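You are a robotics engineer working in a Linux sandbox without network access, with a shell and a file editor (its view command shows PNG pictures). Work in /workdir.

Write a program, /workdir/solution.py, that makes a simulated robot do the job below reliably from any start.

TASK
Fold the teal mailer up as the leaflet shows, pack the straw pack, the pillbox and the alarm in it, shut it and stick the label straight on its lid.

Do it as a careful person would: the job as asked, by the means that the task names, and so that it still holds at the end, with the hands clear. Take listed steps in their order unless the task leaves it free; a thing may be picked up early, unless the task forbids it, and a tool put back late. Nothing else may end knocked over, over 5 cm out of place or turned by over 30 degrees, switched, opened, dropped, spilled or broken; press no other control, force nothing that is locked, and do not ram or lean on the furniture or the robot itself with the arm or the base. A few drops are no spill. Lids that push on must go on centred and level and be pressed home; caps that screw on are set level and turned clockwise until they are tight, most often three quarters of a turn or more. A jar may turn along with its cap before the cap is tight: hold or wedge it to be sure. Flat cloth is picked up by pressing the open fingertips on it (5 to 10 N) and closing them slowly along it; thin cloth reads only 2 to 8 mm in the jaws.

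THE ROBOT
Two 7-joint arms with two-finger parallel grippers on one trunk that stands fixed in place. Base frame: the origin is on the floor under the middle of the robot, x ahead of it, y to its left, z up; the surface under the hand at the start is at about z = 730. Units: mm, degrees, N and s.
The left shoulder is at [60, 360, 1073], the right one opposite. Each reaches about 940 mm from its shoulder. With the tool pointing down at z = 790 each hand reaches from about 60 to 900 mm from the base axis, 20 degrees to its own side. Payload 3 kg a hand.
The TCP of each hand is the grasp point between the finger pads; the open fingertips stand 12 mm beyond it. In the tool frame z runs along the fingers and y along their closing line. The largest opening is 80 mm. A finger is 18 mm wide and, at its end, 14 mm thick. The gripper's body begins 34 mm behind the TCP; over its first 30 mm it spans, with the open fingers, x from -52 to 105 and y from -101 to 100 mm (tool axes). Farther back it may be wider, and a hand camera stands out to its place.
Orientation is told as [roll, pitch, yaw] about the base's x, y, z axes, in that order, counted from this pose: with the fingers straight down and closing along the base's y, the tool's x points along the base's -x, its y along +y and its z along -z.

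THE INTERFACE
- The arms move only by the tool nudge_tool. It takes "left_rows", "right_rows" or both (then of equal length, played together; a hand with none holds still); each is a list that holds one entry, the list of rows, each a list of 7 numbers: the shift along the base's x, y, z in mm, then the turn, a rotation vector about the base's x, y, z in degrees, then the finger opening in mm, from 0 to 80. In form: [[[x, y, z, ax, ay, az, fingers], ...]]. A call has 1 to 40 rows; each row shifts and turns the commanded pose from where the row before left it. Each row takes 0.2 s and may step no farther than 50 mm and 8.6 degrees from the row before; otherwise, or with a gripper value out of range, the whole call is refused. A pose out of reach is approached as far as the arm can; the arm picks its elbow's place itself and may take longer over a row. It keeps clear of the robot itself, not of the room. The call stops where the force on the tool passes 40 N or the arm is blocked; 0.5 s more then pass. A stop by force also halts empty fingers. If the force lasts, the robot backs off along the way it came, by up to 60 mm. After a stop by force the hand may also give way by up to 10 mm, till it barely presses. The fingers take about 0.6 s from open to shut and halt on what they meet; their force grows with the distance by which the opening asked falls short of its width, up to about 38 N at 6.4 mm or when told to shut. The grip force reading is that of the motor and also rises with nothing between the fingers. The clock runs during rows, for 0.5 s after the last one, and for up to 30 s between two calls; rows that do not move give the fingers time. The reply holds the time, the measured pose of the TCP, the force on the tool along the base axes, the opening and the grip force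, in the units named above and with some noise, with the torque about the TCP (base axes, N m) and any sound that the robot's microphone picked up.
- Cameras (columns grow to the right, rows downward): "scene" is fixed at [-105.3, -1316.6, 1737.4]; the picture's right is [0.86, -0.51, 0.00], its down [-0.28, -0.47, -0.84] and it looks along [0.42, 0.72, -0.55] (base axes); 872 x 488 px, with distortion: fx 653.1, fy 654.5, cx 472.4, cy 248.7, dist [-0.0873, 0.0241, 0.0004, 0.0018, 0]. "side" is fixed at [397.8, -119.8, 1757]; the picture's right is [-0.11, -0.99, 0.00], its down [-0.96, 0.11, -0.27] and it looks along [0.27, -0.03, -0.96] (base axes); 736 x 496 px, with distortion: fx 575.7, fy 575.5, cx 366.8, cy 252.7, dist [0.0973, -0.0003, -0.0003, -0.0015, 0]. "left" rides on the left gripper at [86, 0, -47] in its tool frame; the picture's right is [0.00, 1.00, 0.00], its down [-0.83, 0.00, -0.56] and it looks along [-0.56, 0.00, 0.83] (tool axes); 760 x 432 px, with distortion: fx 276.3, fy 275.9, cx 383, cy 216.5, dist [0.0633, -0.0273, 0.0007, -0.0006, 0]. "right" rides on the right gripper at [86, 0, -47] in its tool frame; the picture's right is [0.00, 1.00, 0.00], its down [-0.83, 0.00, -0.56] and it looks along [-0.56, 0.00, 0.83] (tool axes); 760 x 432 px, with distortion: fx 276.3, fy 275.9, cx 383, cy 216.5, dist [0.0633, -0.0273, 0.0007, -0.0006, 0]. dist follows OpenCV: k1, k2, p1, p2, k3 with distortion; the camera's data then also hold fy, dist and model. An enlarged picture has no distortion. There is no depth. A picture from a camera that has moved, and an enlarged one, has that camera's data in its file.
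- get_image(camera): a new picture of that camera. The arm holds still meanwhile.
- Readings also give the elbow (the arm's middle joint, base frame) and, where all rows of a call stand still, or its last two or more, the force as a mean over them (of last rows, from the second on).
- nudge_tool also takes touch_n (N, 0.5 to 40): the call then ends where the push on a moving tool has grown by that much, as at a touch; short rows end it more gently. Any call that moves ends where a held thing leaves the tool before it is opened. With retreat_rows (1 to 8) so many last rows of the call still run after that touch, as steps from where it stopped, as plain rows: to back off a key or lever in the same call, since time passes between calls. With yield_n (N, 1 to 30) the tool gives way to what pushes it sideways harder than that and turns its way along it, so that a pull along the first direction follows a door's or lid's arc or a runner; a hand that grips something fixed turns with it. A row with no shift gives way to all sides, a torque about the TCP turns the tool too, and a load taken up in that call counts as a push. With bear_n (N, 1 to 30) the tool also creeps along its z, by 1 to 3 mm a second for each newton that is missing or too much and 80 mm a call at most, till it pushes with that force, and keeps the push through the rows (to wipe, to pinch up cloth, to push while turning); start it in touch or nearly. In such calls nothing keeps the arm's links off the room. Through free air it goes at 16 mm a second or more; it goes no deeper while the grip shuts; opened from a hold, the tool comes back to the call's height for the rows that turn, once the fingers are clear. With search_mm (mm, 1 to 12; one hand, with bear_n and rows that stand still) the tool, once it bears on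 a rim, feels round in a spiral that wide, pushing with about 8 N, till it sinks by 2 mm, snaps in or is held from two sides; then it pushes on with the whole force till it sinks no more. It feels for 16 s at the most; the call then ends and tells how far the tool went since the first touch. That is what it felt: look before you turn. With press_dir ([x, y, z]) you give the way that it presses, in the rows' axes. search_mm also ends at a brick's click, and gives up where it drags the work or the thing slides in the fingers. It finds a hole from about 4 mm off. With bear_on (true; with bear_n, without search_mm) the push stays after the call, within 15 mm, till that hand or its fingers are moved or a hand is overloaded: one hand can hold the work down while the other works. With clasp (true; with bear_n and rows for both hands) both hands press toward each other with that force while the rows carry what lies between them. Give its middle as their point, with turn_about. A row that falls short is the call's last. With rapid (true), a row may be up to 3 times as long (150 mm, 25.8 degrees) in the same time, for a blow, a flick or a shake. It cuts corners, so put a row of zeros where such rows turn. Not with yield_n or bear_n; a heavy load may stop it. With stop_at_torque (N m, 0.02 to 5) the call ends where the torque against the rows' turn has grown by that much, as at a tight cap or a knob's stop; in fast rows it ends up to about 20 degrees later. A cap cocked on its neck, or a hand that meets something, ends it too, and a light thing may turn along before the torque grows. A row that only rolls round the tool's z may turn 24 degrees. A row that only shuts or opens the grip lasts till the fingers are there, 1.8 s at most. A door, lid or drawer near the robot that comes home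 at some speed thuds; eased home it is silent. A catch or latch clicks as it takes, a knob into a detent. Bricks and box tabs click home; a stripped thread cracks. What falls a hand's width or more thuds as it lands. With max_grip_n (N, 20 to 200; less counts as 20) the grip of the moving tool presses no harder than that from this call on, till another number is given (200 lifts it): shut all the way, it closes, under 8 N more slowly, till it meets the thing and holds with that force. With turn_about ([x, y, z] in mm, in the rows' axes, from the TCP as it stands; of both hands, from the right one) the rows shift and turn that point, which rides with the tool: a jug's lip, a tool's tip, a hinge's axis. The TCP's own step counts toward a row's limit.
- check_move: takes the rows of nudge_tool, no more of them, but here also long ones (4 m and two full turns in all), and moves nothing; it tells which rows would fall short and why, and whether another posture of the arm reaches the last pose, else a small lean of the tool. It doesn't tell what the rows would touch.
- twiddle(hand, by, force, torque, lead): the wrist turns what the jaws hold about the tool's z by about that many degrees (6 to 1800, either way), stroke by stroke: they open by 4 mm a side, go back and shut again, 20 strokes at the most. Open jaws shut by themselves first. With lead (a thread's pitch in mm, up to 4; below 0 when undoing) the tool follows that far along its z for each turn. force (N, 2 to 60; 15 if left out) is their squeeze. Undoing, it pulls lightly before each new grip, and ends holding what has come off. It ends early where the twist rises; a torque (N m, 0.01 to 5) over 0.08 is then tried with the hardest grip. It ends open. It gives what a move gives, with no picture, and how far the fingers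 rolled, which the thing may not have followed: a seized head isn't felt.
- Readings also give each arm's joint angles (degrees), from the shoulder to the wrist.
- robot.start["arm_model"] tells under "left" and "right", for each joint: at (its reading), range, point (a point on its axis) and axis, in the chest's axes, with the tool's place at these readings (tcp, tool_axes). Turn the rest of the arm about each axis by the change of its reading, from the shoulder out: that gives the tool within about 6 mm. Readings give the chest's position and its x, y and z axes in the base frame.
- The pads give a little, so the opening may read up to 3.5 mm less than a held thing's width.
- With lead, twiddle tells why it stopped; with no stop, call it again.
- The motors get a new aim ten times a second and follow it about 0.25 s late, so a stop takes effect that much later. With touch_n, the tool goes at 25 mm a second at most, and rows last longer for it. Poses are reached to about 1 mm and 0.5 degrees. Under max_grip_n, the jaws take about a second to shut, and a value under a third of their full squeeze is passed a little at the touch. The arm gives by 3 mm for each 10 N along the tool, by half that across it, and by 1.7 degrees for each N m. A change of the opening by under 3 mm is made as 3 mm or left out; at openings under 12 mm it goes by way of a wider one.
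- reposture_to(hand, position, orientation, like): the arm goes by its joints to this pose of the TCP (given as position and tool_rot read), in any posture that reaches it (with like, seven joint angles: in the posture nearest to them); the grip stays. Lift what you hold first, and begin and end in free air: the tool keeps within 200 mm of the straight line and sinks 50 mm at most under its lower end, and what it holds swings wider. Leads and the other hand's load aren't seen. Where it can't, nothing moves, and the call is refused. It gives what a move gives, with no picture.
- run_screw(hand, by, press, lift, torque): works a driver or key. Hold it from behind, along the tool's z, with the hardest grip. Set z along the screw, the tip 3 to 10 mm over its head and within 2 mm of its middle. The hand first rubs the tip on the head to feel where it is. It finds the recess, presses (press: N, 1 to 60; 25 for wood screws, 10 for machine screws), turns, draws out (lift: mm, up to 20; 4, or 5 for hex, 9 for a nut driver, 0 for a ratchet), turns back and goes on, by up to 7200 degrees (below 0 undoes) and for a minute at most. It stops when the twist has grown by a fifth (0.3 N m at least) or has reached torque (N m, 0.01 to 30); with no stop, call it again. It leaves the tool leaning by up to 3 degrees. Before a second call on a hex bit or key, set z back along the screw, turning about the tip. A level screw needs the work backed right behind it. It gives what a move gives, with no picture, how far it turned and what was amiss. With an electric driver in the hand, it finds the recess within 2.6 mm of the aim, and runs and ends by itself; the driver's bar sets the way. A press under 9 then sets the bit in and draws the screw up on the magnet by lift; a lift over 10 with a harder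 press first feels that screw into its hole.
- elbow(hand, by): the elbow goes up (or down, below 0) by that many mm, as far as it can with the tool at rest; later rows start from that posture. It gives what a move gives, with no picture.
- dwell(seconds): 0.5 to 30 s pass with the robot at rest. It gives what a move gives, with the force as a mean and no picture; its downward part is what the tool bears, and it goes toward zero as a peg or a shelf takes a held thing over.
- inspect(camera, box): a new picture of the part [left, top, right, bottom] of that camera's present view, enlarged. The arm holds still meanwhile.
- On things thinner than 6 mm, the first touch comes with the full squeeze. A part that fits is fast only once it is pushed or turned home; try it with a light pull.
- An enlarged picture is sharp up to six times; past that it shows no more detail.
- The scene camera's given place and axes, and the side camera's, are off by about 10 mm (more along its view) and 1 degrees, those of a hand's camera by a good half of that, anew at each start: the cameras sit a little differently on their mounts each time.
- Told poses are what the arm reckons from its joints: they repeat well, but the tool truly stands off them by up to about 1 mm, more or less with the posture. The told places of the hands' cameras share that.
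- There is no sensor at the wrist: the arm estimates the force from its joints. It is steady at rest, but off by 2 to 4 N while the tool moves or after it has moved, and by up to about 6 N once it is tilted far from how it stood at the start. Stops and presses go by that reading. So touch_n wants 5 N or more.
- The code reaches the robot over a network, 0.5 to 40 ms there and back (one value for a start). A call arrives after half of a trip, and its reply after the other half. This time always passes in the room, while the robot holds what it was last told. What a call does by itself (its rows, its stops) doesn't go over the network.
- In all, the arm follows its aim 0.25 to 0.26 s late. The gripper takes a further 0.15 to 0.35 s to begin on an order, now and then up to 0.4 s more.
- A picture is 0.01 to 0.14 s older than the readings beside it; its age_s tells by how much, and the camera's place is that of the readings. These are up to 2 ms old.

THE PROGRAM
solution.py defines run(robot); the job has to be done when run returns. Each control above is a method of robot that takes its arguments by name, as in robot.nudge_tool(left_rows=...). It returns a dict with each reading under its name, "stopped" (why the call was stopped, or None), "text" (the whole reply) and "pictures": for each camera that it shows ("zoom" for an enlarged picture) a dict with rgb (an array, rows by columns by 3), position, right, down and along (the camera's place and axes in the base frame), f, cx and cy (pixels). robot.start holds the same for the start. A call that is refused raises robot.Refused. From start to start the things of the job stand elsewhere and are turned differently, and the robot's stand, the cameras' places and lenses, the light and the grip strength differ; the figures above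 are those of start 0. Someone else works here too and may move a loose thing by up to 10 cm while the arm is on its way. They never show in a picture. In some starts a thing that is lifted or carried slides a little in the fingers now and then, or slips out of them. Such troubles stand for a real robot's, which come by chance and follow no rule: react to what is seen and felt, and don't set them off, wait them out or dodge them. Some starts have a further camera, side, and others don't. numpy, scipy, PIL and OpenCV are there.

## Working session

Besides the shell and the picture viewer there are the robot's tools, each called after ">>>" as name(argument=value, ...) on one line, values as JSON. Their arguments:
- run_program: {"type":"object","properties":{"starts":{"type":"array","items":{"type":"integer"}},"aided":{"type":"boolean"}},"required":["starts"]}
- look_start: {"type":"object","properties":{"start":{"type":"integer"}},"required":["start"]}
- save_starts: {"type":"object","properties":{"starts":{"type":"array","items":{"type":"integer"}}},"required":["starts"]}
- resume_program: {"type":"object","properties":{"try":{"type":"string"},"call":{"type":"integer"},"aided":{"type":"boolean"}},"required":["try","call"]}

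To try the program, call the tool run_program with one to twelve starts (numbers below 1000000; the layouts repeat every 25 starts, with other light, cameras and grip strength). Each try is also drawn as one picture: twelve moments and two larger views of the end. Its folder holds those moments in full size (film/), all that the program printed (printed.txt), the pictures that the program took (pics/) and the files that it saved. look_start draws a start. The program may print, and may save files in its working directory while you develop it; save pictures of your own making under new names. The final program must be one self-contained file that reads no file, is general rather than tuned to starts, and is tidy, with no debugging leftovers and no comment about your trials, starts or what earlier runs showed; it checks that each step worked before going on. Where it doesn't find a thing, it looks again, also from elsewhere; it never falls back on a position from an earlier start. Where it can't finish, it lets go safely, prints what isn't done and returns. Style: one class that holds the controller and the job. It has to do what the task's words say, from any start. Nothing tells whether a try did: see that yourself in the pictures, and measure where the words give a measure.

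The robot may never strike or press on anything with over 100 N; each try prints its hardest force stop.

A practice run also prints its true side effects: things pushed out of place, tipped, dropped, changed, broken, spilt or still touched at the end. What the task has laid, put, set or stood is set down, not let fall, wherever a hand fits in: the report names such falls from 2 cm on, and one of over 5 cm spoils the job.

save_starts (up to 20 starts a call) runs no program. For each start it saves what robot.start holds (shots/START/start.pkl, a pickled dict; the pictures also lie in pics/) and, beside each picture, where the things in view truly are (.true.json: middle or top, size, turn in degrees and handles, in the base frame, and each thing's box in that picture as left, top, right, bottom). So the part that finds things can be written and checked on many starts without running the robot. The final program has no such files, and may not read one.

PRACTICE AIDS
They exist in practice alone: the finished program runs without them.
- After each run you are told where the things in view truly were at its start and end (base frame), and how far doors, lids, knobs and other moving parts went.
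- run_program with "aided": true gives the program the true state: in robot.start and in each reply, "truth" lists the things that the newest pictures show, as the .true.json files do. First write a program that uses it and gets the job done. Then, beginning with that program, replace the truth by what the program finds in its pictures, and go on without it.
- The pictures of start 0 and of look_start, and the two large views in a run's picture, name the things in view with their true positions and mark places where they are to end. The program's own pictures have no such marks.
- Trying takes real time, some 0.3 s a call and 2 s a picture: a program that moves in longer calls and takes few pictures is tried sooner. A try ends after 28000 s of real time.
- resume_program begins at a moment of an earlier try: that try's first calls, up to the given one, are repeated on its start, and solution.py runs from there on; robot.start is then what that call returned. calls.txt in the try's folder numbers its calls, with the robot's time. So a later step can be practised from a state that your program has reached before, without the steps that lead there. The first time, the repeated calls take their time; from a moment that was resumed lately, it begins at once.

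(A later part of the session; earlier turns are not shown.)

```bash
cd /workdir; cat src/h_job.py
```

```text
    # ------------------------------------------------------------------------ the items

    def holds(self, width):
        return abs(self.reading['left_gripper_width'] + 1.5 - width) < 6

    def reach_for(self, name):
        """Brings the left hand close over an item, following it if it has been moved; gives the grip."""
        for lowest in (40, 80, 120):            # glare and shade change with the height
            for number, height in enumerate([120] + [lowest] * 4):
                if self.grip_room(name, self.mailer()) < 0:
                    raise RuntimeError(f'the mailer leaves no room to grip the {name}')
                grip = self.best_grip(name, self.mailer())
                goal = posed(self.things[name], grip[:1])[0]
                if number == 0 or np.linalg.norm(turn_between(self.aim['left'][1], goal[1])) > 40:
                    self.prepare(goal)
                self.travel('left', lifted(goal, height))
                seen = self.find_thing(name, [self.picture('left')], self.things[name])
                if seen is None:
                    break
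                steady = near(self.things[name], seen, 6, 5, 180)
                self.things[name] = self.things[name] + offset_to(self.things[name], seen, 180)
                if steady and height == lowest:
                    return grip
            self.locate(name)
        raise RuntimeError(f'the {name} could not be made out')

    def pick_up(self, name):
        for _ in range(4):
            grip, width, awkward = self.reach_for(name)
            goal = posed(self.things[name], [grip])[0]
            self.move({'left': [lifted(goal, 40), lifted(goal, 22)]}, 15)
            if not self.feel('left', [goal], touch_n=8):
                self.set_jaws('left', 0)
                self.feel('left', [lifted(self.aim['left'], 12)])
                if self.holds(width):
                    self.carrier, self.load = 'left', (name, grip, width)
                    return grip, width, awkward
                on_edge = self.holds(THINGS[name][0][3])
                self.feel('left', [gripping(goal, 0)], touch_n=8)
                self.set_jaws('left', 80)
                if on_edge:
                    self.lay_flat()
            self.shift('left', 60)
        raise RuntimeError(f'the {name} could not be gripped')

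    def lay_flat(self):
        """Tips an item that has come to stand on its edge between the open fingers away from the mailer."""
        start = lifted(self.aim['left'], 14)
        across = start[1][:, 1] * [1, 1, 0]
        away = across * np.sign(across @ (start[0] - frame(self.place)[0]))
        self.feel('left', [start, moved(start, 55 * away)], touch_n=8)

    def check_hold(self, width):
        if not self.holds(width):
            self.carrier = None
            self.fallen.add(self.load[0])
            raise RuntimeError('the item slipped out of the fingers')

    def release_at(self, goal, width):
        self.check_hold(width)
        self.feel('left', [gripping(goal, 0)], touch_n=7)
        self.set_jaws('left', min(80, width + 8))
        self.carrier = None

    def set_down(self, name, place, grip, width):
        """Sets an item down at a place, or where it lay before if something is in the way there."""
        for spot in (place, self.things[name]):
            goal = posed(spot, [grip])[0]
            self.prepare(goal)
            self.travel('left', lifted(goal, 32, 0), 25)
            self.check_hold(width)
            if not self.feel('left', [lifted(goal, 7, 0)], touch_n=7):
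                break
        self.release_at(goal, width)
        self.things[name] = spot
        self.shift('left', 60, 15)

    def put_back(self):
        """Sets an item that is still in the hand down where it was taken from."""
        if self.carrier == 'left':
            name, grip, width = self.load
            with suppress(RuntimeError):
                self.check_hold(width)
                self.set_down(name, self.things[name], grip, width)
            self.carrier = None

    def park(self, name, sweep):
        """Moves an item out of a sweep; first the mailer away from it, if the hand needs that room."""
        if self.grip_room(name, self.mailer()) < 5 and self.fold['back wall'] > 45:
            self.slide(self.place_aside(name))
            self.look()
        grip, width, _ = self.pick_up(name)
        self.set_down(name, self.parking_place(name, grip, sweep), grip, width)

    def move_aside(self, names, sweep):
        for name in sorted(names, key=lambda name: -self.things[name][1]):
            self.attempt(partial(self.park, name, sweep), {}, lambda: not self.interrupted)

    def pack(self, name):
        """Lays an item on what is in the mailer already."""
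        for _ in range(3):
            grip, width, awkward = self.pick_up(name)
            if awkward <= 10:
                break
            self.set_down(name, self.parking_place(name, grip, self.lid_sweep(self.place)), grip, width)
        else:
            raise RuntimeError(f'the {name} cannot be gripped as it must be for packing')
        corners = (block_corners(THINGS[name][0]) - grip[0]) @ grip[1]
        shift = -corners[:, 0].mean()
        goal = posed(self.place, packing_path(shift, width, self.stack)['bring'][0], -1)[0]
        self.prepare(goal)
        self.travel('left', goal, 25)
        self.check_hold(width)
        slide = self.find_held(THINGS[name][1], [self.picture(hand) for hand in HANDS], 'left', corners)
        slid = slide[0] if slide is not None and abs(slide[0]) > 7 else 0
        path = packing_path(shift - slid, width, self.stack)
        self.strokes(-1, path, 'approach')
        self.release_at(posed(self.place, path['lower'][0], -1)[0], width)
        self.strokes(-1, path, 'leave')

    def packed(self, name):
        """Whether an item shows on top of what was in the mailer; if so, it counts as packed."""
        length, breadth, _, height = THINGS[name][0]
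        if self.interrupted and self.search(name):
            return False
        corners = block_corners((min(length, 90), breadth - 4, self.stack + height))
        place, share = fit_solid(self.views, PACKED[name], lambda place: placed(place, corners),
                                 self.place, (12, 12, 8))
        if share < 0.4 or self.off_mailer(place):
            return False
        self.stack += height
        del self.things[name]
        return True

    # ------------------------------------------------------------------------ moving the mailer

    def push_blank(self, goal):
        """Moves the flat blank toward a place between shut fingertips in two opposite corners."""
        way = between(self.place, goal)
        count, cage = self.cage_plan(way)
        if count < 2:
            raise RuntimeError('the hands cannot get at the blank')

        def tips(places, z, out=0):
            return {hand: [posed(place, [caging(*cage[hand], z, out)])[0] for place in places] for hand in HANDS}

        way = way[:count]
        self.arrange(tips(way, 0))
        self.move(tips(way[:1], 80, 10))
        self.move(tips(way[:1], 16, 10), 25)
        self.move(tips(way[:1], 3, 10), 3)
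        self.touch_table(*HANDS)
        self.move(tips(way[:1], 1.7, 10), 2)
        self.trim_heights()
        self.move(tips(way[:1], 1.3), 2, touch_n=15)
        for first in range(1, count, 5):
            self.trim_heights()
            self.move(tips(way[first:first + 5], 1.3), 5, 1.5, touch_n=15)
            self.place = way[first:first + 5][-1]
        self.move(tips(way[-1:], 2.5, 5), 3)

    def bring_blank(self):
        """Gets the flat blank to where its front wall overhangs the table."""
        for _ in range(8):
            route = self.blank_route()
            sweep = self.whole_sweep(route)
            self.move_aside(self.in_way(sweep, 12), sweep)
            if near(self.place, self.wall_place, 12, 4) and self.overhang(self.place) > 22:
                return
            goal = route[-1] if near(self.place, route[1], 12, 4) else route[1]
            self.attempt(partial(self.push_blank, goal), {}, lambda: True)
        raise RuntimeError('the blank does not get to the edge of the table')

    def slide(self, goal):
        """Takes the mailer to a place by its front wall."""
        way = between(self.place, goal)
        grip = clamp(0, 40, 0, 3)
        grips = {side: [posed(place, [grip], side)[0] for place in way] for side in SIDES}
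        side = min(SIDES, key=lambda side: overreach(self.arms[SIDES[side]],
                                                     grips[side] + [lifted(grips[side][0], 80)]))
        hand, other, start = SIDES[side], SIDES[-side], gripping(grips[side][0], 44)
        aside = self.rests(place=(goal[0], side * max(side * place[1] + 40 for place in way), -90))[other]
        self.arrange({hand: [self.over(start)] + grips[side], other: [aside] * (len(way) + 1)})
        self.move({hand: [self.over(start), lifted(start, 50)], other: [aside] * 2}, 30)
        self.move({hand: [start]}, 15)
        self.pinch(hand)
        self.move({hand: grips[side]}, 13, 3.1)
        self.place = way[-1]

    def keep_in_place(self, wanted):
        """Gets the mailer to where the present stage is done, other items out of the way, and any
        wanted ones to where they can be gripped."""
        goal = self.lid_place if self.rolled() else self.tray_place
        sweep = self.lid_sweep(self.lid_place) + sliding(self.footprint(), self.place, goal)
        if not self.rolled():
            sweep += self.tray_sweep(goal)
        hemmed_in = [name for name in wanted if self.grip_room(name, self.mailer()) < 0]
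        self.move_aside({*self.in_way(sweep, 5), *hemmed_in}, sweep)
        if not near(self.place, goal, 22, 7):
            self.attempt(partial(self.slide, goal), {}, lambda: near(self.place, goal, 15, 5))
        if self.fold['back wall'] < 76:
            self.attempt(self.right_back_wall, {'back wall': 84, 'lid': -5}, lambda: self.fold['back wall'] > 76)

    # ------------------------------------------------------------------------ folding

    def attempt(self, action, expected, done, tries=5):
        """Repeats an action till a look, in which some creases may have changed, shows it done."""
        for _ in range(tries):
            try:
                action()
                self.interrupted = False
            except RuntimeError as trouble:
                print(f'Interrupted: {trouble}')
                self.put_back()
                self.interrupted = True
            self.look(expected)
            if done():
                return
        raise RuntimeError(f'no success in {tries} tries')

    def box_attempt(self, action, expected, done, wanted=()):
        def in_place():
            self.keep_in_place(wanted)
            action()

        self.attempt(in_place, expected, done)

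    def follow_path(self, side, path, hold_bend=SET_TIME):
        """The strokes of a path that come after its approach."""
        for name in list(path)[1:]:
            self.strokes(side, path, name)
            if name == 'bend':
                self.wait(hold_bend)

    def crease(self, side, path, hold, hold_bend=SET_TIME):
        self.begin_holding(side, path, hold)
        self.follow_path(side, path, hold_bend)

    def make_room(self):
        self.choose_places()
        self.look()
        sweep = self.whole_sweep(self.blank_route())
        self.move_aside(self.in_way(sweep), sweep)
        self.move_aside([name for name in ITEMS if self.best_grip(name, self.open_mailer())[2] > 10
                         or self.grip_room(name, self.open_mailer()) < 6], sweep)

    def raise_front_wall(self):
        def action():
            if self.fold['front wall'] < 10:
                self.bring_blank()
            self.crease(-1, front_wall_path(next(bites, 3)), 'beside the floor')

        bites = iter((0, 1.5))
        self.attempt(action, {'front wall': 85}, lambda: self.fold['front wall'] > 72)

    def raise_back_wall(self):
        def action():
            raising = back_raising(self.fold['back wall'], self.fold['back wall'] + self.fold['lid'])
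            path, lowering = back_wall_path(raising), tilting(BACK_CLAMP, raising[:, 0], BACK_PIVOT)
            self.begin_clamping(-1, path, BACK_CLAMP, lowering[0], BACK_CLAMP)
            self.work(1, lowering[::-1], 10)
            self.strokes(-1, path, 'enter')
            self.pinch('left')
            poses, speed, spin = path['rise']
            self.move({'left': posed(self.place, poses, -1), 'right': posed(self.place, lowering)}, speed, spin)
            for stroke in ('bend', 'right'):
                self.strokes(-1, path, stroke)
                self.wait(SET_TIME)
            self.strokes(-1, path, 'ease')
            self.unpinch('left')
            self.strokes(-1, path, 'leave')

        self.attempt(action, {'back wall': 84, 'lid': -12},
                     lambda: self.fold['back wall'] > 72 and self.fold['lid'] > -35)

    def bend_pinched(self, side, path, hold, seconds):
        self.begin_holding(side, path, hold)
        self.pinch(SIDES[side])
        self.strokes(side, path, 'bend')
        self.wait(seconds)
        self.strokes(side, path, 'ease')
        self.unpinch(SIDES[side])
        self.strokes(side, path, 'leave')

    def right_back_wall(self):
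        side = 1 if self.fold['right outer wall'] > 10 else -1
        wall = self.fold['back wall']
        self.bend_pinched(side, righting_path(wall, wall + self.fold['lid']), 'outer wall', 2)

    def fold_ear(self, side, end):
        def action():
            if end == 'back':
                path = back_ear_path(self.fold['back wall'], self.fold[ear])
                self.begin_holding(side, path, 'outer wall')
            else:
                path = front_ear_path()
                self.begin_clamping(side, path, EAR_CLAMP)
            self.follow_path(side, path)

        ear = f'{SIDES[side]} {end} ear'
        self.box_attempt(action, {ear: 90}, lambda: self.find_ear(ear) > 68)

    def roll(self, side):
        """Rolls a side over the ears, and pushes it down till its tab clicks into the floor."""
        hand, raised = SIDES[side], self.fold[f'{SIDES[side]} outer wall']
        path = roll_path(raised if raised > 25 else 0)
        if 'wedge' in path:
            grasp, second = clamp(forward=-1), self.fold[f'{SIDES[-side]} outer wall'] > 45
            raising = tilting(grasp, np.linspace(0, 8.5 if second else 6, 4), -94 if second else -215)
            self.begin_clamping(side, path, clamp(forward=6), raising[-1], grasp)
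            self.work(-side, raising, 6, 3)
            self.strokes(side, path, 'wedge')
            self.work(-side, raising[::-1] + [lifted(grasp, -2.5)], 4, 3)
            self.pinching[self.holder] = self.aim[self.holder]
            self.strokes(side, path, 'lift')
        else:
            self.begin_clamping(side, path, clamp(0, 68, 16))
        self.strokes(side, path, 'over')
        self.unpinch(self.holder)
        self.work(-side, [REST], 25)
        self.holder, self.clicked = None, False
        self.pinching[hand] = self.aim[hand]
        if 'down' in path:
            self.strokes(side, path, 'down')
        for _ in range(6):
            self.feel(hand, posed(self.place, path['pinch'][0], side), *path['pinch'][1:])
            if self.measured(hand)[2] > 27:
                raise RuntimeError('the inner wall does not come down')
            if self.measured(hand)[2] < 13:
                self.bear(hand, 29, 14)
                if not self.clicked:
                    self.feel(hand, [lifted(self.aim[hand], -2.4)], 0.4)
            if self.clicked:
                self.set_jaws(hand, 20)
                self.bear(hand, 30, 12)
                break
        self.set_jaws(hand, 30)
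        del self.pinching[hand]
        self.strokes(side, path, 'leave')

    def roll_side(self, side):
        name = SIDES[side]
        done = {f'{name} {part}': 90.0 for part in ('outer wall', 'wall top', 'inner wall')}
        self.clicked = False
        self.box_attempt(partial(self.roll, side), done,
                         lambda: self.clicked and self.fold[f'{name} outer wall'] > 78)
        done.update({f'{name} front ear': 90.0, f'{name} back ear': 90.0})
        self.fold.update(done)
        self.bent -= set(done)

    def fold_flap(self):
        def action():
            path = flap_path(self.fold['lid'], self.fold['tuck flap'])
            self.bend_pinched(-1, path, 'top of the front wall', SET_TIME)

        self.box_attempt(action, OPEN, lambda: self.fold['lid'] < -40 and self.fold['tuck flap'] > 50)

    def fold_wing(self, side):
        def action():
            self.begin_clamping(side, path, clamp(right=0))
            self.follow_path(side, path)

        path, wing = wing_path(), f'{SIDES[side]} lid wing'
        self.box_attempt(action, {wing: 92, 'lid': self.fold['lid']}, lambda: self.fold[wing] > 75)

    def pack_item(self, name):
        self.box_attempt(partial(self.pack, name), {}, partial(self.packed, name), [name])

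    def raise_lid(self):
        self.box_attempt(partial(self.crease, -1, lid_raising_path(), 'top of the side wall', 3),
                         {'lid': 0}, lambda: self.fold['lid'] > -25)

    def press_lid(self, x, y, force, seconds=0):
        """Presses on the shut lid with the left fingertips."""
        touch = pose((-x, y, LID_TOP), tool(0), 0)
        self.travel('left', posed(self.place, [lifted(touch, 25)], -1)[0])
        self.press(-1, touch, force)
        if seconds:
            self.wait(seconds)
        self.work(-1, [lifted(touch, 10)], 3)

    def shut(self):
        if self.fold['lid'] < 70:
            path = closing_path()
            self.begin_holding(-1, path, 'top of the side wall')
            self.work(-1, *path['curl'], touch_n=15)
            with suppress(RuntimeError):
                self.work(-1, *path['home'], touch_n=15)
            self.bear('left', 12, 10)
            self.wait(3)
            self.shift('left', 10, 3)
            self.rest()
        self.press_lid(-30, -40, 14, SET_TIME)

    def is_shut(self):
        return self.fold['lid'] > 85 and self.fold['tuck flap'] > 80

    def shut_lid(self):
        self.attempt(self.shut, SHUT, self.is_shut)

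    # ------------------------------------------------------------------------ the label

    def peel_label(self):
        """Takes the label off the feeder by its tab."""
        path, laying = peeling_path(), posed(self.place, poses_of(laying_path()))
        for _ in range(4):
            self.travel('right', posed(self.things['label'], [pose((0, -40, 190), tool(0), 0)])[0])
            seen = self.find_thing('label', [self.picture('right')], self.things['label'])
            if seen is None:
                self.locate('label')
                continue
            steady = near(self.things['label'], seen, 10, 6)
            self.things['label'] = seen
            if steady:
                self.jump('right', posed(seen, poses_of(path)) + laying)
                for name, (poses, speed, spin) in path.items():
                    if name == 'pinch':
                        self.carrier = 'right'
                        self.feel('right', posed(seen, poses), speed, spin)
                        self.set_jaws('right', 0)
                    else:
                        self.move({'right': posed(seen, poses)}, speed, spin)
                return
        raise RuntimeError('the label could not be made out')

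    def show_label(self):
        """Carries the label over the lid, before the other hand's camera; gives how it lies in the jaws."""
        laying, watch = posed(self.place, poses_of(laying_path())), posed(self.place, [LABEL_WATCH, LABEL_PIN])
        watch.insert(0, lifted(watch[0], 80))
        self.arrange({'right': laying, 'left': watch + watch[-1:] * (len(laying) - 3)})
        self.move({'right': laying[:2], 'left': watch[:2]}, 20)
        slide = self.find_held(PAPER, [self.picture('left')], 'right', LABEL_HELD)
        if slide is None and self.measured('right')[2] < 0.15:
            self.carrier = None
            raise RuntimeError('the label is not in the fingers')
        return (0, 0, 0) if slide is None else slide

    def lay_label(self):
        if self.carrier != 'right':
            self.peel_label()
        x, z, skew = self.show_label()
        path = {name: ([(tcp - axes @ turn([0, -skew, 0]) @ [x, 0, z], axes @ turn([0, -skew, 0]), jaws)
                        for tcp, axes, jaws in poses], speed, spin)
                for name, (poses, speed, spin) in laying_path().items()}
        self.work(1, path['approach'][0][-1:], 10)
        self.strokes(1, path, 'lay')
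        pin, watch = posed(self.place, [LABEL_PIN, LABEL_WATCH])
        self.move({'left': [lifted(pin, 14)]}, 25)
        self.move({'left': [lifted(pin, -1)]}, 2)
        self.bear('left', 10, keep=True)
        self.carrier = None
        self.strokes(1, path, 'release', 'leave', 'away')
        self.shift('left', 10, 3)
        self.move({'left': [watch]}, 25)

    def label_place(self):
        """The label's offset from where it belongs on the lid, or None if it does not show there."""
        goal = np.r_[placed(self.place, (LABEL_X, 0)), self.place[2]]
        corners = block_corners((*THINGS['label'][0][:2], LID_TOP - 1.5))
        place, share = fit_solid(self.views, PAPER, lambda place: placed(place, corners), goal, (8, 8, 6))
        return offset_to(goal, place) if share > 0.5 and near(goal, place, 25, 30) else None

    def stick_label(self):
        self.attempt(self.lay_label, SHUT, lambda: self.label_place() is not None)

    def smooth_label(self):
        def action():
            for y in (28, 8, -12, -30):
                self.press_lid(LABEL_X, y, 9)
            self.press_lid(-30, -40, 14, 3)

        self.attempt(action, SHUT, lambda: not self.interrupted and self.is_shut())
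        offset = self.label_place()
        if offset is None or not near((0, 0, 0), offset, 15, 6):
            raise RuntimeError('the label does not lie straight on the lid')

    # ------------------------------------------------------------------------ the job

    def steps(self):
        return [('find the things', self.survey),
                ('make room', self.make_room),
                ('raise the front wall', self.raise_front_wall),
                ('raise the back wall', self.raise_back_wall),
                *[(f'fold in the {name} {end} ear', partial(self.fold_ear, side, end))
                  for side, name in SIDES.items() for end in ('back', 'front')],
                *[(f'roll the {name} side over', partial(self.roll_side, side)) for side, name in SIDES.items()],
                ('fold the tuck flap', self.fold_flap),
                *[(f'fold the {name} wing', partial(self.fold_wing, side)) for side, name in SIDES.items()],
                *[(f'pack the {name}', partial(self.pack_item, name)) for name in ITEMS],
                ('raise the lid', self.raise_lid),
                ('shut the lid', self.shut_lid),
                ('stick the label on', self.stick_label),
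                ('smooth the label down', self.smooth_label)]

    def run(self):
        steps = self.steps()
        for number, (_, step) in enumerate(steps):
            try:
                step()
            except (RuntimeError, ValueError, self.robot.Refused) as trouble:
                print(f'Gave up ({trouble}). Not done: {"; ".join(what for what, _ in steps[number:])}.')
                self.let_go()
                return
        print('The mailer is folded, packed, shut and labelled.')

    def let_go(self):
        """Leaves the hands open, empty and clear of everything, as far as they can still move."""
        self.settle(*HANDS)
        try:
            self.put_back()
            self.carrier = None
            if self.place is not None:
                self.rest()
        except (RuntimeError, self.robot.Refused) as trouble:
            print(f'The hands could not be taken clear: {trouble}')


def run(robot):
    MailerJob(robot).run()
```

```bash
cd /workdir; cat src/c_paths.py; cat runs/095_start1498/printed.txt | tail -40
```

```text
# ---------------------------------------------------------------------------- the hands' paths
# A path is a dict of strokes; a stroke is (poses in the mailer's frame, mm a row, degrees a row).

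def resting_on(point, axes, jaws):
    return pose(point, axes, jaws, lowest_corner(axes, jaws))


REST = pose((170, 0, TRAVEL), tool(0, 12, 0), 80)
ASIDE = moved(REST, (55, 0, 0))
# Ways to hold the mailer down: the pose at the touch, and the force.
HOLDS = {'beside the floor': (resting_on((100, 21, CARD), tool(90, 21, 90), 80), 24),
         'outer wall': (resting_on((147, 0, CARD), tool(0, 20, 0), 50), 20),
         'top of the front wall': (pose((55, -57, 63.5), leaning(-15, 0), 0, (0, 95, -34)), 19),
         'top of the side wall': (pose((86.5, -15, 65.2), tool(0), 0, (-52, 0, -45)), 20)}


def poses_of(path):
    return [step for poses, _, _ in path.values() for step in poses]


def working(place, stage):
    """The sweep of both hands through the poses of a stage of the work."""
    return [(HAND_BOXES, posed(place, poses, side)) for side, poses in stage.items()]


def caging(corner, camera, z=0.8, out=0):
    """Shut fingertips in a corner of the blank's outline, between an ear and a side."""
    tip = np.array((153, 63.5) if camera % 180 else (148, 68.5)) + out
    return pose((*corner * tip, z), tool(camera), 0)


def grips_for(name):
    """Ways to grip an item, in its own frame: (pose, width, awkwardness). Only 0 to 10 can pack."""
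    length, width = THINGS[name][0][:2]
    ways = [(camera, width, shift) for camera in (0, 180) for shift in (0, -18, 18)]
    ways += [(camera, length, 0) for camera in (90, 270) if length < 70]
    return [(pose((shift, 0, 8), tool(camera, lean, camera + 180), min(span + 18, 80)), span,
             abs(shift) / 4 + lean + 25 * (span != width))
            for camera, span, shift in ways for lean in (0, 20, 32, 44)]


def descent(place, grip):
    """Poses by which the hand comes down to a grip on an item."""
    return [lifted(posed(place, [grip])[0], height) for height in (120, 40, 0)]


def front_wall_path(deeper=0):
    """One pad hooks the wall where it overhangs the table, raises it and bends it well over."""
    def hook(out, z, lean, jaws, depth):
        return pose((58, -51.5 - out, z), tool(0, lean, -90), jaws, (0, jaws / 2, TIP - depth))

    def swung(angle):
        cos, sin = cos_sin(angle)
        length, depth = (62.5, np.interp(angle, [30, 90], [6, 12])) if angle <= 90 else (50, 0)
        return hook(length * cos + HALF * sin - np.interp(angle, [0, 15, 40, 80], bites),
                    HALF + length * sin - HALF * cos, np.interp(angle, [50, 90], [18, 5]),
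                    np.interp(angle, [90, 135], [80, 30]), depth)

    bites = [3.2 + deeper, 4.4 + deeper, 3 + deeper, 0]
    return dict(approach=([hook(76, 60, 18, 80, 6), hook(76, 14, 18, 80, 6)], 25, 8),
                touch=([hook(71, 0, 18, 80, 6), hook(59.5 - deeper, 0, 18, 80, 6)], 2, 8),
                lift=([swung(angle) for angle in (4, 8, 14, 20, 30, 40, 50, 60, 70, 80, 90)], 3, 8),
                bend=([swung(angle) for angle in (105, 120, 135, 145, 151)], 4, 8),
                leave=([hook(out, z, 5, 30, 0) for out, z in ((-25, 48), (15, 50), (15, 100))], 10, 8))


def clamp(jaws=0, x=55, right=8, forward=0, z=46):
    """The front wall between the pads, which make it lean forward by some degrees. They take only
    its upper part: card that sits deeper may catch on a finger."""
    return swung_about(pose((x, -51.5, z), leaning(right, 0, 0), jaws), np.array([0, -51.5, HALF]), [forward, 0, 0])


def tilted(start, angle, pivot):
    """A pose that rides with the mailer while its right side is tilted up about the line X = pivot."""
    return swung_about(start, np.array([pivot, 0, 0.0]), [0, -angle, 0])


def tilting(start, angles, pivot):
    """The same for the hand of the other side, through some angles."""
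    return [tilted(start, -angle, -pivot) for angle in angles]


def finely(rows, parts):
    """The rows of a table, with further ones put in between them."""
    return np.array([np.interp(np.arange(0, len(rows) - 0.99, 1 / parts), range(len(rows)), column)
                     for column in np.transpose(rows)]).T


BACK_CLAMP = clamp(0, -20, -10, 7)
BACK_PIVOT = -215
EAR_CLAMP = clamp(0, 66, 12, 6)


def back_raising(wall=0, lid=0):
    """The mailer's tilt, and the slopes of the back wall and the lid, while these are raised."""
    rows = [(tilt, max(wall, low), slope) for tilt, low, slope in ((21, 12, 22), (16, 30, 38), (8, 50, 50))
            if slope > lid + 5]
    return finely([(np.interp(lid, [22, 38, 55], [21, 16, 0]), wall, lid), *rows, (0, 70, 52)], 3)


def wing_pinch(wall, lid, jaws=0):
    """Fingers that come from the side onto a wing, for given slopes of the back wall and the lid."""
    cos, sin = cos_sin(wall)
    ridge = np.array([0, 51.5 + 63 * cos, HALF + 63 * sin])
    return swung_about(pose(ridge + [104, 0, 57], tool(0, 50, 0), jaws), ridge, [lid - 90, 0, 0])


def back_wall_path(raising):
    """Pinches a wing of the lid while the mailer is tilted; bends the back wall well over under the
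    hand that holds the front wall, and then the lid upright again."""
    def through(*slopes):
        return [wing_pinch(*pair) for pair in finely(slopes, 3)]

    rise = [tilted(wing_pinch(wall, lid), tilt, BACK_PIVOT) for tilt, wall, lid in raising]
    entry, rest = gripping(rise[0], 80), wing_pinch(85, 73, 40)
    return dict(approach=([lifted(withdrawn(entry, 65), 110), withdrawn(entry, 65)], 25, 8),
                enter=([entry], 10, 8),
                rise=(rise, 7, 4),
                bend=(through((70, 52), (100, 51), (125, 47), (151, 47)), 4, 4),
                right=(through((140, 46), (105, 49), (75, 56), (68, 74), (68, 92)), 6, 4),
                ease=(through((68, 92), (76, 78), (85, 73)), 6, 4),
                leave=([withdrawn(rest, 55), lifted(withdrawn(rest, 55), 100)], 20, 8))


def righting_path(wall=68, lid=65):
    """Sets the back wall upright again after it has given way."""
    entry, rest = wing_pinch(wall, lid, 70), wing_pinch(87, 81, 40)
    return dict(approach=([lifted(withdrawn(entry, 65), 60), withdrawn(entry, 65), entry], 15, 8),
                bend=([wing_pinch(91, 85)], 4, 4),
                ease=([gripping(rest, 0)], 4, 4),
                leave=([withdrawn(rest, 55), lifted(withdrawn(rest, 55), 100)], 20, 8))


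def ear_push(end, angle, length, z, axes, jaws, fingers, height):
    """The pose in which fingers touch the ear at the front (end -1) or back (1) from outside."""
    cos, sin = cos_sin(angle)
    along, inward = np.array([cos, -end * sin, 0]), np.array([-sin, -end * cos, 0])
    corners = np.array([(side * (9 + up / 24), finger * (jaws / 2 + out * (14 + up / 3)), TIP - up)
                        for side in (1, -1) for finger in fingers for out in (0, 1) for up in (0, height)])
    lead = corners @ axes.T @ inward
    weights = np.exp(lead - lead.max())
    tcp = [90, end * 52.5, 0] + length * along - HALF * inward - axes @ (weights @ corners / weights.sum())
    tcp[2] += z - min((tcp + axes @ [0, finger * (jaws / 2 + 7), TIP])[2] for finger in fingers)
    return tcp, axes, jaws


EAR_BENDS = (0, 15, 32, 50, 70, 90, 108, 125, 140, 155, 165)


def back_ear_path(wall=84, ear=0):
    """One finger reaches behind the ear, under the lid's wing, and sweeps it well inward."""
    def push(angle, out=0, up=0):
        yaw, lean, z, jaws = (np.interp(angle, (-16, 15, 50, 90, 125, 155), values) for values in (
            (0, 0, -30, -70, -90, -90), (37, 30, 25, 25, 26, 30), (30, 30, 33, 35, 35, 36), (80, 64, 34, 34, 34, 34)))
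        return ear_push(1, angle, 38 + out, z + up, tool(yaw, lean, yaw), jaws, (-1,), 14)

    behind = 8 + 0.55 * (90 - wall) - 45 * cos_sin(min(ear, -12))[1]
    return dict(approach=([moved(push(0, out, up), (0, behind, 0)) for out, up in ((55, 50), (30, 5), (3, 0))], 20, 8),
                bend=([push(angle) for angle in EAR_BENDS], 6, 5),
                leave=([push(140, -6), push(118, -12), push(104, -14, 6), push(104, -14, 70)], 10, 8))


def front_ear_path():
    def push(angle, up=0):
        right, forward, length, z = (np.interp(angle, (0, 45, 90, 130, 155), values) for values in (
            (8, 20, 21, 15, 12), (14, 12, 6, 6, 6), (41, 41, 37, 33, 35), (26, 28, 29, 28, 27)))
        return ear_push(-1, angle, length, z + up, leaning(right, forward), 0, (1, -1), 18)

    return dict(approach=([push(-36, 70), push(-36)], 20, 8),
                bend=([push(angle) for angle in EAR_BENDS], 6, 5),
                leave=([push(angle) for angle in (140, 115, 90, 70)] + [push(70, 70)], 10, 8))


SIDE_LENGTH = 131               # from the outer wall's crease to the end of the inner wall


def roll_path(raised=0):
    """Raises a side unless it is raised already, rolls its inner wall over the ears, and pinches
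    the double wall together. The pinch leans inward, which lifts the inner wall's tab along."""
    def tip(out, z, lean=22, depth=0):
        return pose((93.3 + out, -15, z), tool(0, lean, 0), 0, (-9, 0, TIP - depth))

    def heel(x, z, lean, jaws):
        return pose((x, -22, z), leaning(lean, 11), jaws, (0, jaws / 2 + 14, TIP))

    def pad(x, z, jaws, lean=0, forward=0, finger=1):
        return pose((x, -22, z), leaning(lean, forward), jaws, (0, finger * jaws / 2, TIP))

    def outer_pad(x, z, jaws=80, lean=22, forward=11):
        return pad(x, z, jaws, lean, forward, -1)

    pinch = [pad(68, 24, 32, -6), pad(76, 22, 23, -13)] + [pad(83, 22, 8, -13)] * 4 + [pad(85.3, 25, 8)] * 4
    ending = dict(pinch=(pinch, 4, 4), leave=([pad(72, 100, 36, 0, 10), pose((190, -40, 130), tool(-60), 36)], 15, 8))
    if raised:
        x, z = np.array([118, -8]) + 63 * np.array(cos_sin(raised))
        return dict(approach=([outer_pad(x + 15, 130), outer_pad(x, min(z, 45))], 20, 8),
                    over=([outer_pad(118, 45), outer_pad(96, 45)] + [outer_pad(96, 45, 58)] * 4
                          + [outer_pad(96, 37, 52, 11, 6), outer_pad(96, 29, 44, 0, 0)], 4, 4), **ending)
    lift = [tip(*(SIDE_LENGTH + 1) * np.array(cos_sin(angle)), 24, 20) for angle in (14, 20, 30, 42, 55)]
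    over = ((118, 107, 22, 40), (93, 110, 22, 80), (72, 107, 22, 80), (56, 95, 22, 80),
            (45, 80, 22, 80), (40, 73, 21, 80))
    return dict(approach=([tip(SIDE_LENGTH + 16, 120), tip(SIDE_LENGTH + 16, 30)], 25, 8),
                wedge=([tip(SIDE_LENGTH + 16, 14), lift[0]], 6, 8),
                lift=(lift + [pose((162, -18, 88), leaning(24, 7, -45), 0), heel(143, 97, 22, 0)], 6, 6),
                over=([heel(*point) for point in over], 4, 8),
                down=([pad(50, 52, 56, 14, 8), pad(54, 38, 48, 6, 3), pad(60, 29, 44)], 4, 8), **ending)


def lid_point(x, tilt, up, flap=0, along=0, out=0):
    """A point up the lid, which tilts forward from upright, and along its flap; out of their faces."""
    (cos, sin), (flap_cos, flap_sin) = cos_sin(tilt), cos_sin(tilt + flap)
    return np.array([x, 51.5 - up * sin - along * flap_sin + out * flap_cos,
                     63 + HALF + up * cos + along * flap_cos + out * flap_sin])


FLAP_BEND = 118                 # the flap keeps some spring, which is what holds the lid shut
FLAP_REST = 0.6 * FLAP_BEND
OPEN = {'lid': -58, 'tuck flap': FLAP_REST}
SHUT = {'lid': 90, 'tuck flap': 90}


def flap_path(lid=-12, bent=0):
    """Pinches the tuck flap, and bends it forward while it takes the lid back out of the way."""
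    def pinch(tilt, flap, jaws=0, along=35):
        return pose(lid_point(20, tilt, 100, flap, along), tool(0, tilt + flap, -90), jaws)

    bend = ((-20, 24), (-35, 44), (-52, 64), (-68, 82), (-80, 95), (-90, 106), (-101, FLAP_BEND))
    return dict(approach=([pinch(lid, bent, 70, 90), pinch(lid, bent, 70)], 20, 8),
                bend=([pinch(tilt, flap) for tilt, flap in bend if tilt < lid or flap == FLAP_BEND], 8, 4),
                ease=([pinch(-80, 94), pinch(-62, FLAP_REST + 2)], 8, 4),
                leave=([pinch(-62, FLAP_REST + 2, 30, 100)], 20, 8))


def wing_path():
    """One pad hooks a wing of the lid, which leans back, and bends it well over the lid."""
    def hook(out, z, lean, jaws, tilt=0, up=42, back=28):
        lid, axes = turn([32 + tilt, 0, 0]), leaning(lean, -back)
        tcp, _, _ = pose((82 + out, up, z), axes, jaws, (0, -jaws / 2, TIP))
        return lid_point(0, 0, 0) + lid @ tcp, lid @ axes, jaws

    def swung(angle, tilt=0):
        lean = np.interp(angle, [0, 60], [32, 43])
        cos, sin = cos_sin(angle)
        inward = np.array(cos_sin(90 - lean) if angle < 90 - lean else (cos, sin))
        out, z = (54 * np.array([cos, sin]) - 12 * inward
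                  + np.interp(angle, [120, 160], [HALF, 7]) * np.array([sin, -cos]))
        return hook(out, z, lean, np.interp(angle, [30, 90], [80, 40]), tilt,
                    np.interp(angle, [60, 130], [42, 37]), np.interp(angle, [100, 160], [28, 14]))

    bend = ((0, 0), (20, 3), (40, 3), (60, 3), (80, 2), (100, 0), (120, -3), (135, -6), (148, -9), (158, -11))
    return dict(approach=([hook(66, 70, 32, 80), hook(58, -22, 32, 80), hook(47, -22, 32, 80)], 20, 8),
                bend=([swung(*angles) for angles in bend], 6, 5),
                leave=([swung(135, -5), swung(110, -2), swung(85), hook(16, 44, 43, 40), hook(60, 90, 35, 40)], 12, 8))


def packing_path(shift, width, z):
    """Takes an item, gripped 8 mm over its foot, down between the front wall and the lid."""
    lean = 10 if z < 30 else 6
    low = max(z + 9 + width / 2 * cos_sin(lean)[1], 27)

    def tip(y, height, jaws=0):
        return pose((shift, y, height), tool(0, lean, -90), jaws)

    return dict(bring=([tip(-30, 130)], 25, 8),
                approach=([tip(-15, 95), tip(3, low + 25)], 15, 8),
                lower=([tip(3, low)], 4, 8),
                leave=([tip(3, low + 25, width + 6), tip(-15, 95, width + 6), tip(-40, 170, width + 6)], 15, 8))


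def lid_raising_path():
    """The fingers push the lid from behind, far enough forward that it stays about upright."""
    def push(tilt, lean, depth, up=101):
        return pose(lid_point(25, tilt, up, out=HALF), tool(-90, lean, 90), 0, (9, 0, TIP - depth))

    return dict(approach=([push(-40, 20, -90, 150), push(-76, 20, 12, 115), push(-76, 20, 12)], 25, 8),
                bend=([push(tilt, 20, 14) for tilt in (-60, -45, -30)] + [push(-18, 15, 14), push(0, 10, 0, 82)]
                      + [push(tilt, 5, 0, 80) for tilt in (20, 35, 50)], 7, 4),
                leave=([push(tilt, 5, 0, 80) for tilt in (35, 20, 0)] + [push(-5, 5, 0, 170)], 15, 8))


def closing_path(jaws=46):
    """The fingers straddle the flap's crease, curl the flap in past the front wall and push it home."""
    def straddle(tilt, flap, below):
        rear = lid_point(-15, tilt, 100 - below, out=HALF)
        front = min((lid_point(-15, tilt, 100, flap, along, HALF) for along in np.arange(20, 56, 0.25)),
                    key=lambda point: abs(np.linalg.norm(point - rear) - jaws))
        _, y, z = rear - front
        return pose((rear + front) / 2, tool(0, np.degrees(np.arctan2(z, y)), -90), jaws)

    def push(tilt, lean, below):
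        return pose(lid_point(-15, tilt, 100 - below, out=HALF), tool(0, lean, -90), jaws, (0, -jaws / 2, TIP))

    curl = [straddle(*angles) for angles in (
        (8, FLAP_REST, 14), (20, FLAP_REST + 4, 20), (30, 85, 27), (38, 100, 35),
        (44, 110, 41), (50, 115, 44), (56, 115, 45), (62, 114, 45))]
    home = [push(*angles) for angles in ((64, 20, 40), (66, 8, 34), (70, -5, 30), (78, -12, 28), (86, -12, 28))]
    tcp, axes, _ = curl[0]
    return dict(approach=([(tcp + [0, 25, 90], axes, jaws), (tcp + [0, 25, 6], axes, jaws)], 25, 8),
                curl=(curl, 4, 4), home=(home, 4, 4))


def peeling_path(lean=45):
    """In the label's frame: the lower pad carries the end of the tab up along its arc while the jaws
    close on it; then the label is peeled off. It aims 1 mm short, as a tab that is too deep in jams."""
    axes, root = tool(0, lean, -90), np.array([0, LABEL_TAB - 41, FEEDER[3] + 1])

    def under(angle, jaws):
        end = root + LABEL_TAB * np.array([0, -1, 1]) * (0, *cos_sin(angle))
        return pose(end, axes, jaws, (0, -np.sign(axes[2, 1]) * jaws / 2, TIP - LABEL_GRIP))

    entry = lifted(under(0, 42), -6)
    return dict(approach=([moved(entry, (0, -25, 90)), moved(entry, (0, -25, 0))], 15, 8),
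                enter=([entry], 4, 8),
                pinch=([under(0, 42), under(15, 30), under(30, 13)] + [under(lean, 0)] * 2, 2, 8),
                peel=([pose((0, y, FEEDER[3] + z), axes, 0)
                       for y, z in ((-18, 26), (-5, 48), (5, 70), (5, 110))], 4, 8))


def laying_path():
    """Lowers the hanging label till its far end lies on the lid; draws the fingers off its tab."""
    def tip(y, z, jaws=0):
        return pose((LABEL_X, y, LID_TOP + z), tool(0, 52, -90), jaws, (0, 0, TIP - 4))

    return dict(approach=([tip(-9, 130), tip(-9, 58)], 15, 8),
                lay=([tip(-9.3, 44.5), tip(-17.5, 31), tip(-21.5, 19)], 3, 8),
                release=([tip(-17.5, 24, 13)] * 4, 3, 8),
                leave=([tip(-25, 26, 13), tip(-40, 30, 13), tip(-60, 34, 13)], 3, 8),
                away=([tip(-70, 130, 13)], 25, 8))


# The peeled label in the tool's frame; the left hand's hold on it, and the pose from which that hand sees it.
LABEL_HELD = np.array([(x, y, TIP - LABEL_GRIP + z) for x in (-27.5, 27.5) for y, z in ((0, 0), (0, 26), (7, 80))])
LABEL_PIN = resting_on((LABEL_X, 32, LID_TOP), tool(90, 32, 90), 0)
LABEL_WATCH = moved(LABEL_PIN, (0, 58, 80))


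def stage_poses(*uses):
    """All poses that the right (1) and the left hand (-1) pass, from (side, poses) pairs."""
    return {side: [step for other, poses in uses if other == side for step in poses] for side in SIDES}


def holding(*names):
    return [HOLDS[name][0] for name in names]


WALL_STAGE = stage_poses((1, holding('beside the floor') + tilting(BACK_CLAMP, back_raising()[:, 0], BACK_PIVOT)),
                         (-1, poses_of(front_wall_path()) + poses_of(back_wall_path(back_raising()))))
TRAY_STAGE = stage_poses(
    *[(side, poses_of(path)) for side in SIDES
      for path in (back_ear_path(), righting_path(), front_ear_path(), roll_path())],
    *[(side, holding('outer wall') + [clamp(), EAR_CLAMP]) for side in SIDES])
LID_STAGE = stage_poses(
    *[(side, poses_of(wing_path())) for side in SIDES],
    (1, holding('top of the front wall', 'top of the side wall') + poses_of(laying_path())),
    (-1, poses_of(flap_path()) + poses_of(lid_raising_path())))
Interrupted: stopped in row 20 (left hand): the force on the tool changed by as much as was asked; the commanded pose now lies on the row's line, as far along as the tool got
Interrupted: stopped in row 22 (left hand): the force on the tool changed by as much as was asked; the commanded pose now lies on the row's line, as far along as the tool got
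Interrupted: stopped in row 21 (left hand): the force on the tool changed by as much as was asked; the commanded pose now lies on the row's line, as far along as the tool got
Interrupted: stopped in row 21 (left hand): the force on the tool changed by as much as was asked; the commanded pose now lies on the row's line, as far along as the tool got
Interrupted: stopped in row 21 (left hand): the force on the tool changed by as much as was asked; the commanded pose now lies on the row's line, as far along as the tool got
Gave up (no success in 5 tries). Not done: shut the lid; stick the label on; smooth the label down.
```

```bash
cd /workdir; ls runs/095_start1498/pics | grep png | sed -n '1,400p' | tr '\n' ' ' | tail -c 2500; echo; ls runs/095_start1498; sed -n '585,640p' runs/095_start1498/calls.txt | cut -c1-220
```

```text
000_left.png 000_right.png 000_scene.png 000_side.png 003_left.png 004_right.png 006_left.png 007_right.png 010_left.png 011_right.png 013_left.png 014_right.png 017_left.png 018_right.png 023_left.png 025_left.png 039_left.png 040_right.png 046_left.png 048_left.png 050_left.png 053_left.png 055_left.png 069_left.png 070_right.png 076_left.png 078_left.png 092_left.png 093_right.png 112_left.png 113_right.png 137_left.png 138_right.png 172_left.png 173_right.png 189_left.png 190_right.png 212_left.png 213_right.png 238_left.png 239_right.png 263_left.png 264_right.png 285_left.png 286_right.png 309_left.png 310_right.png 331_left.png 332_right.png 377_left.png 378_right.png 408_left.png 409_right.png 436_left.png 437_right.png 452_left.png 453_right.png 476_left.png 477_right.png 498_left.png 499_right.png 518_left.png 519_right.png 523_left.png 525_left.png 531_left.png 532_right.png 539_left.png 540_right.png 547_left.png 549_left.png 556_left.png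 557_right.png 564_left.png 565_right.png 571_left.png 573_left.png 579_left.png 580_right.png 588_left.png 589_right.png 605_left.png 606_right.png 624_left.png 625_right.png 639_left.png 640_right.png 656_left.png 657_right.png 671_left.png 672_right.png 687_left.png 688_right.png 
calls.txt
film
film.png
pics
printed.txt
solution.py
585 1286.0 s nudge_tool
586 1286.0 s get_image
587 1286.1 s get_image
588 1288.5 s nudge_tool
589 1290.8 s reposture_to
590 1291.7 s reposture_to
591 1294.4 s nudge_tool
592 1295.3 s nudge_tool
593 1296.4 s nudge_tool
594 1297.9 s nudge_tool
595 1299.6 s nudge_tool
596 1301.5 s nudge_tool
597 1303.0 s nudge_tool
598 1307.8 s nudge_tool
599 1310.5 s nudge_tool
600 1312.0 s nudge_tool
601 1314.0 s nudge_tool
602 1314.0 s get_image
603 1314.2 s get_image
604 1316.6 s nudge_tool
605 1318.6 s reposture_to
606 1321.1 s nudge_tool
607 1322.0 s nudge_tool
608 1323.1 s nudge_tool
609 1324.6 s nudge_tool
610 1326.4 s nudge_tool
611 1328.3 s nudge_tool
612 1329.8 s nudge_tool
613 1334.4 s nudge_tool
614 1337.1 s nudge_tool
615 1338.6 s nudge_tool
616 1340.6 s nudge_tool
617 1340.6 s get_image
618 1340.9 s get_image
619 1343.4 s nudge_tool
620 1345.5 s reposture_to
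621 1346.5 s reposture_to
622 1349.0 s nudge_tool
623 1349.9 s nudge_tool
624 1351.0 s nudge_tool
625 1352.5 s nudge_tool
626 1354.2 s nudge_tool
627 1356.2 s nudge_tool
628 1357.8 s nudge_tool
629 1362.5 s nudge_tool
630 1364.5 s nudge_tool
631 1366.0 s nudge_tool
632 1367.3 s nudge_tool
633 1367.4 s get_image
634 1367.6 s get_image
635 1369.4 s nudge_tool
```

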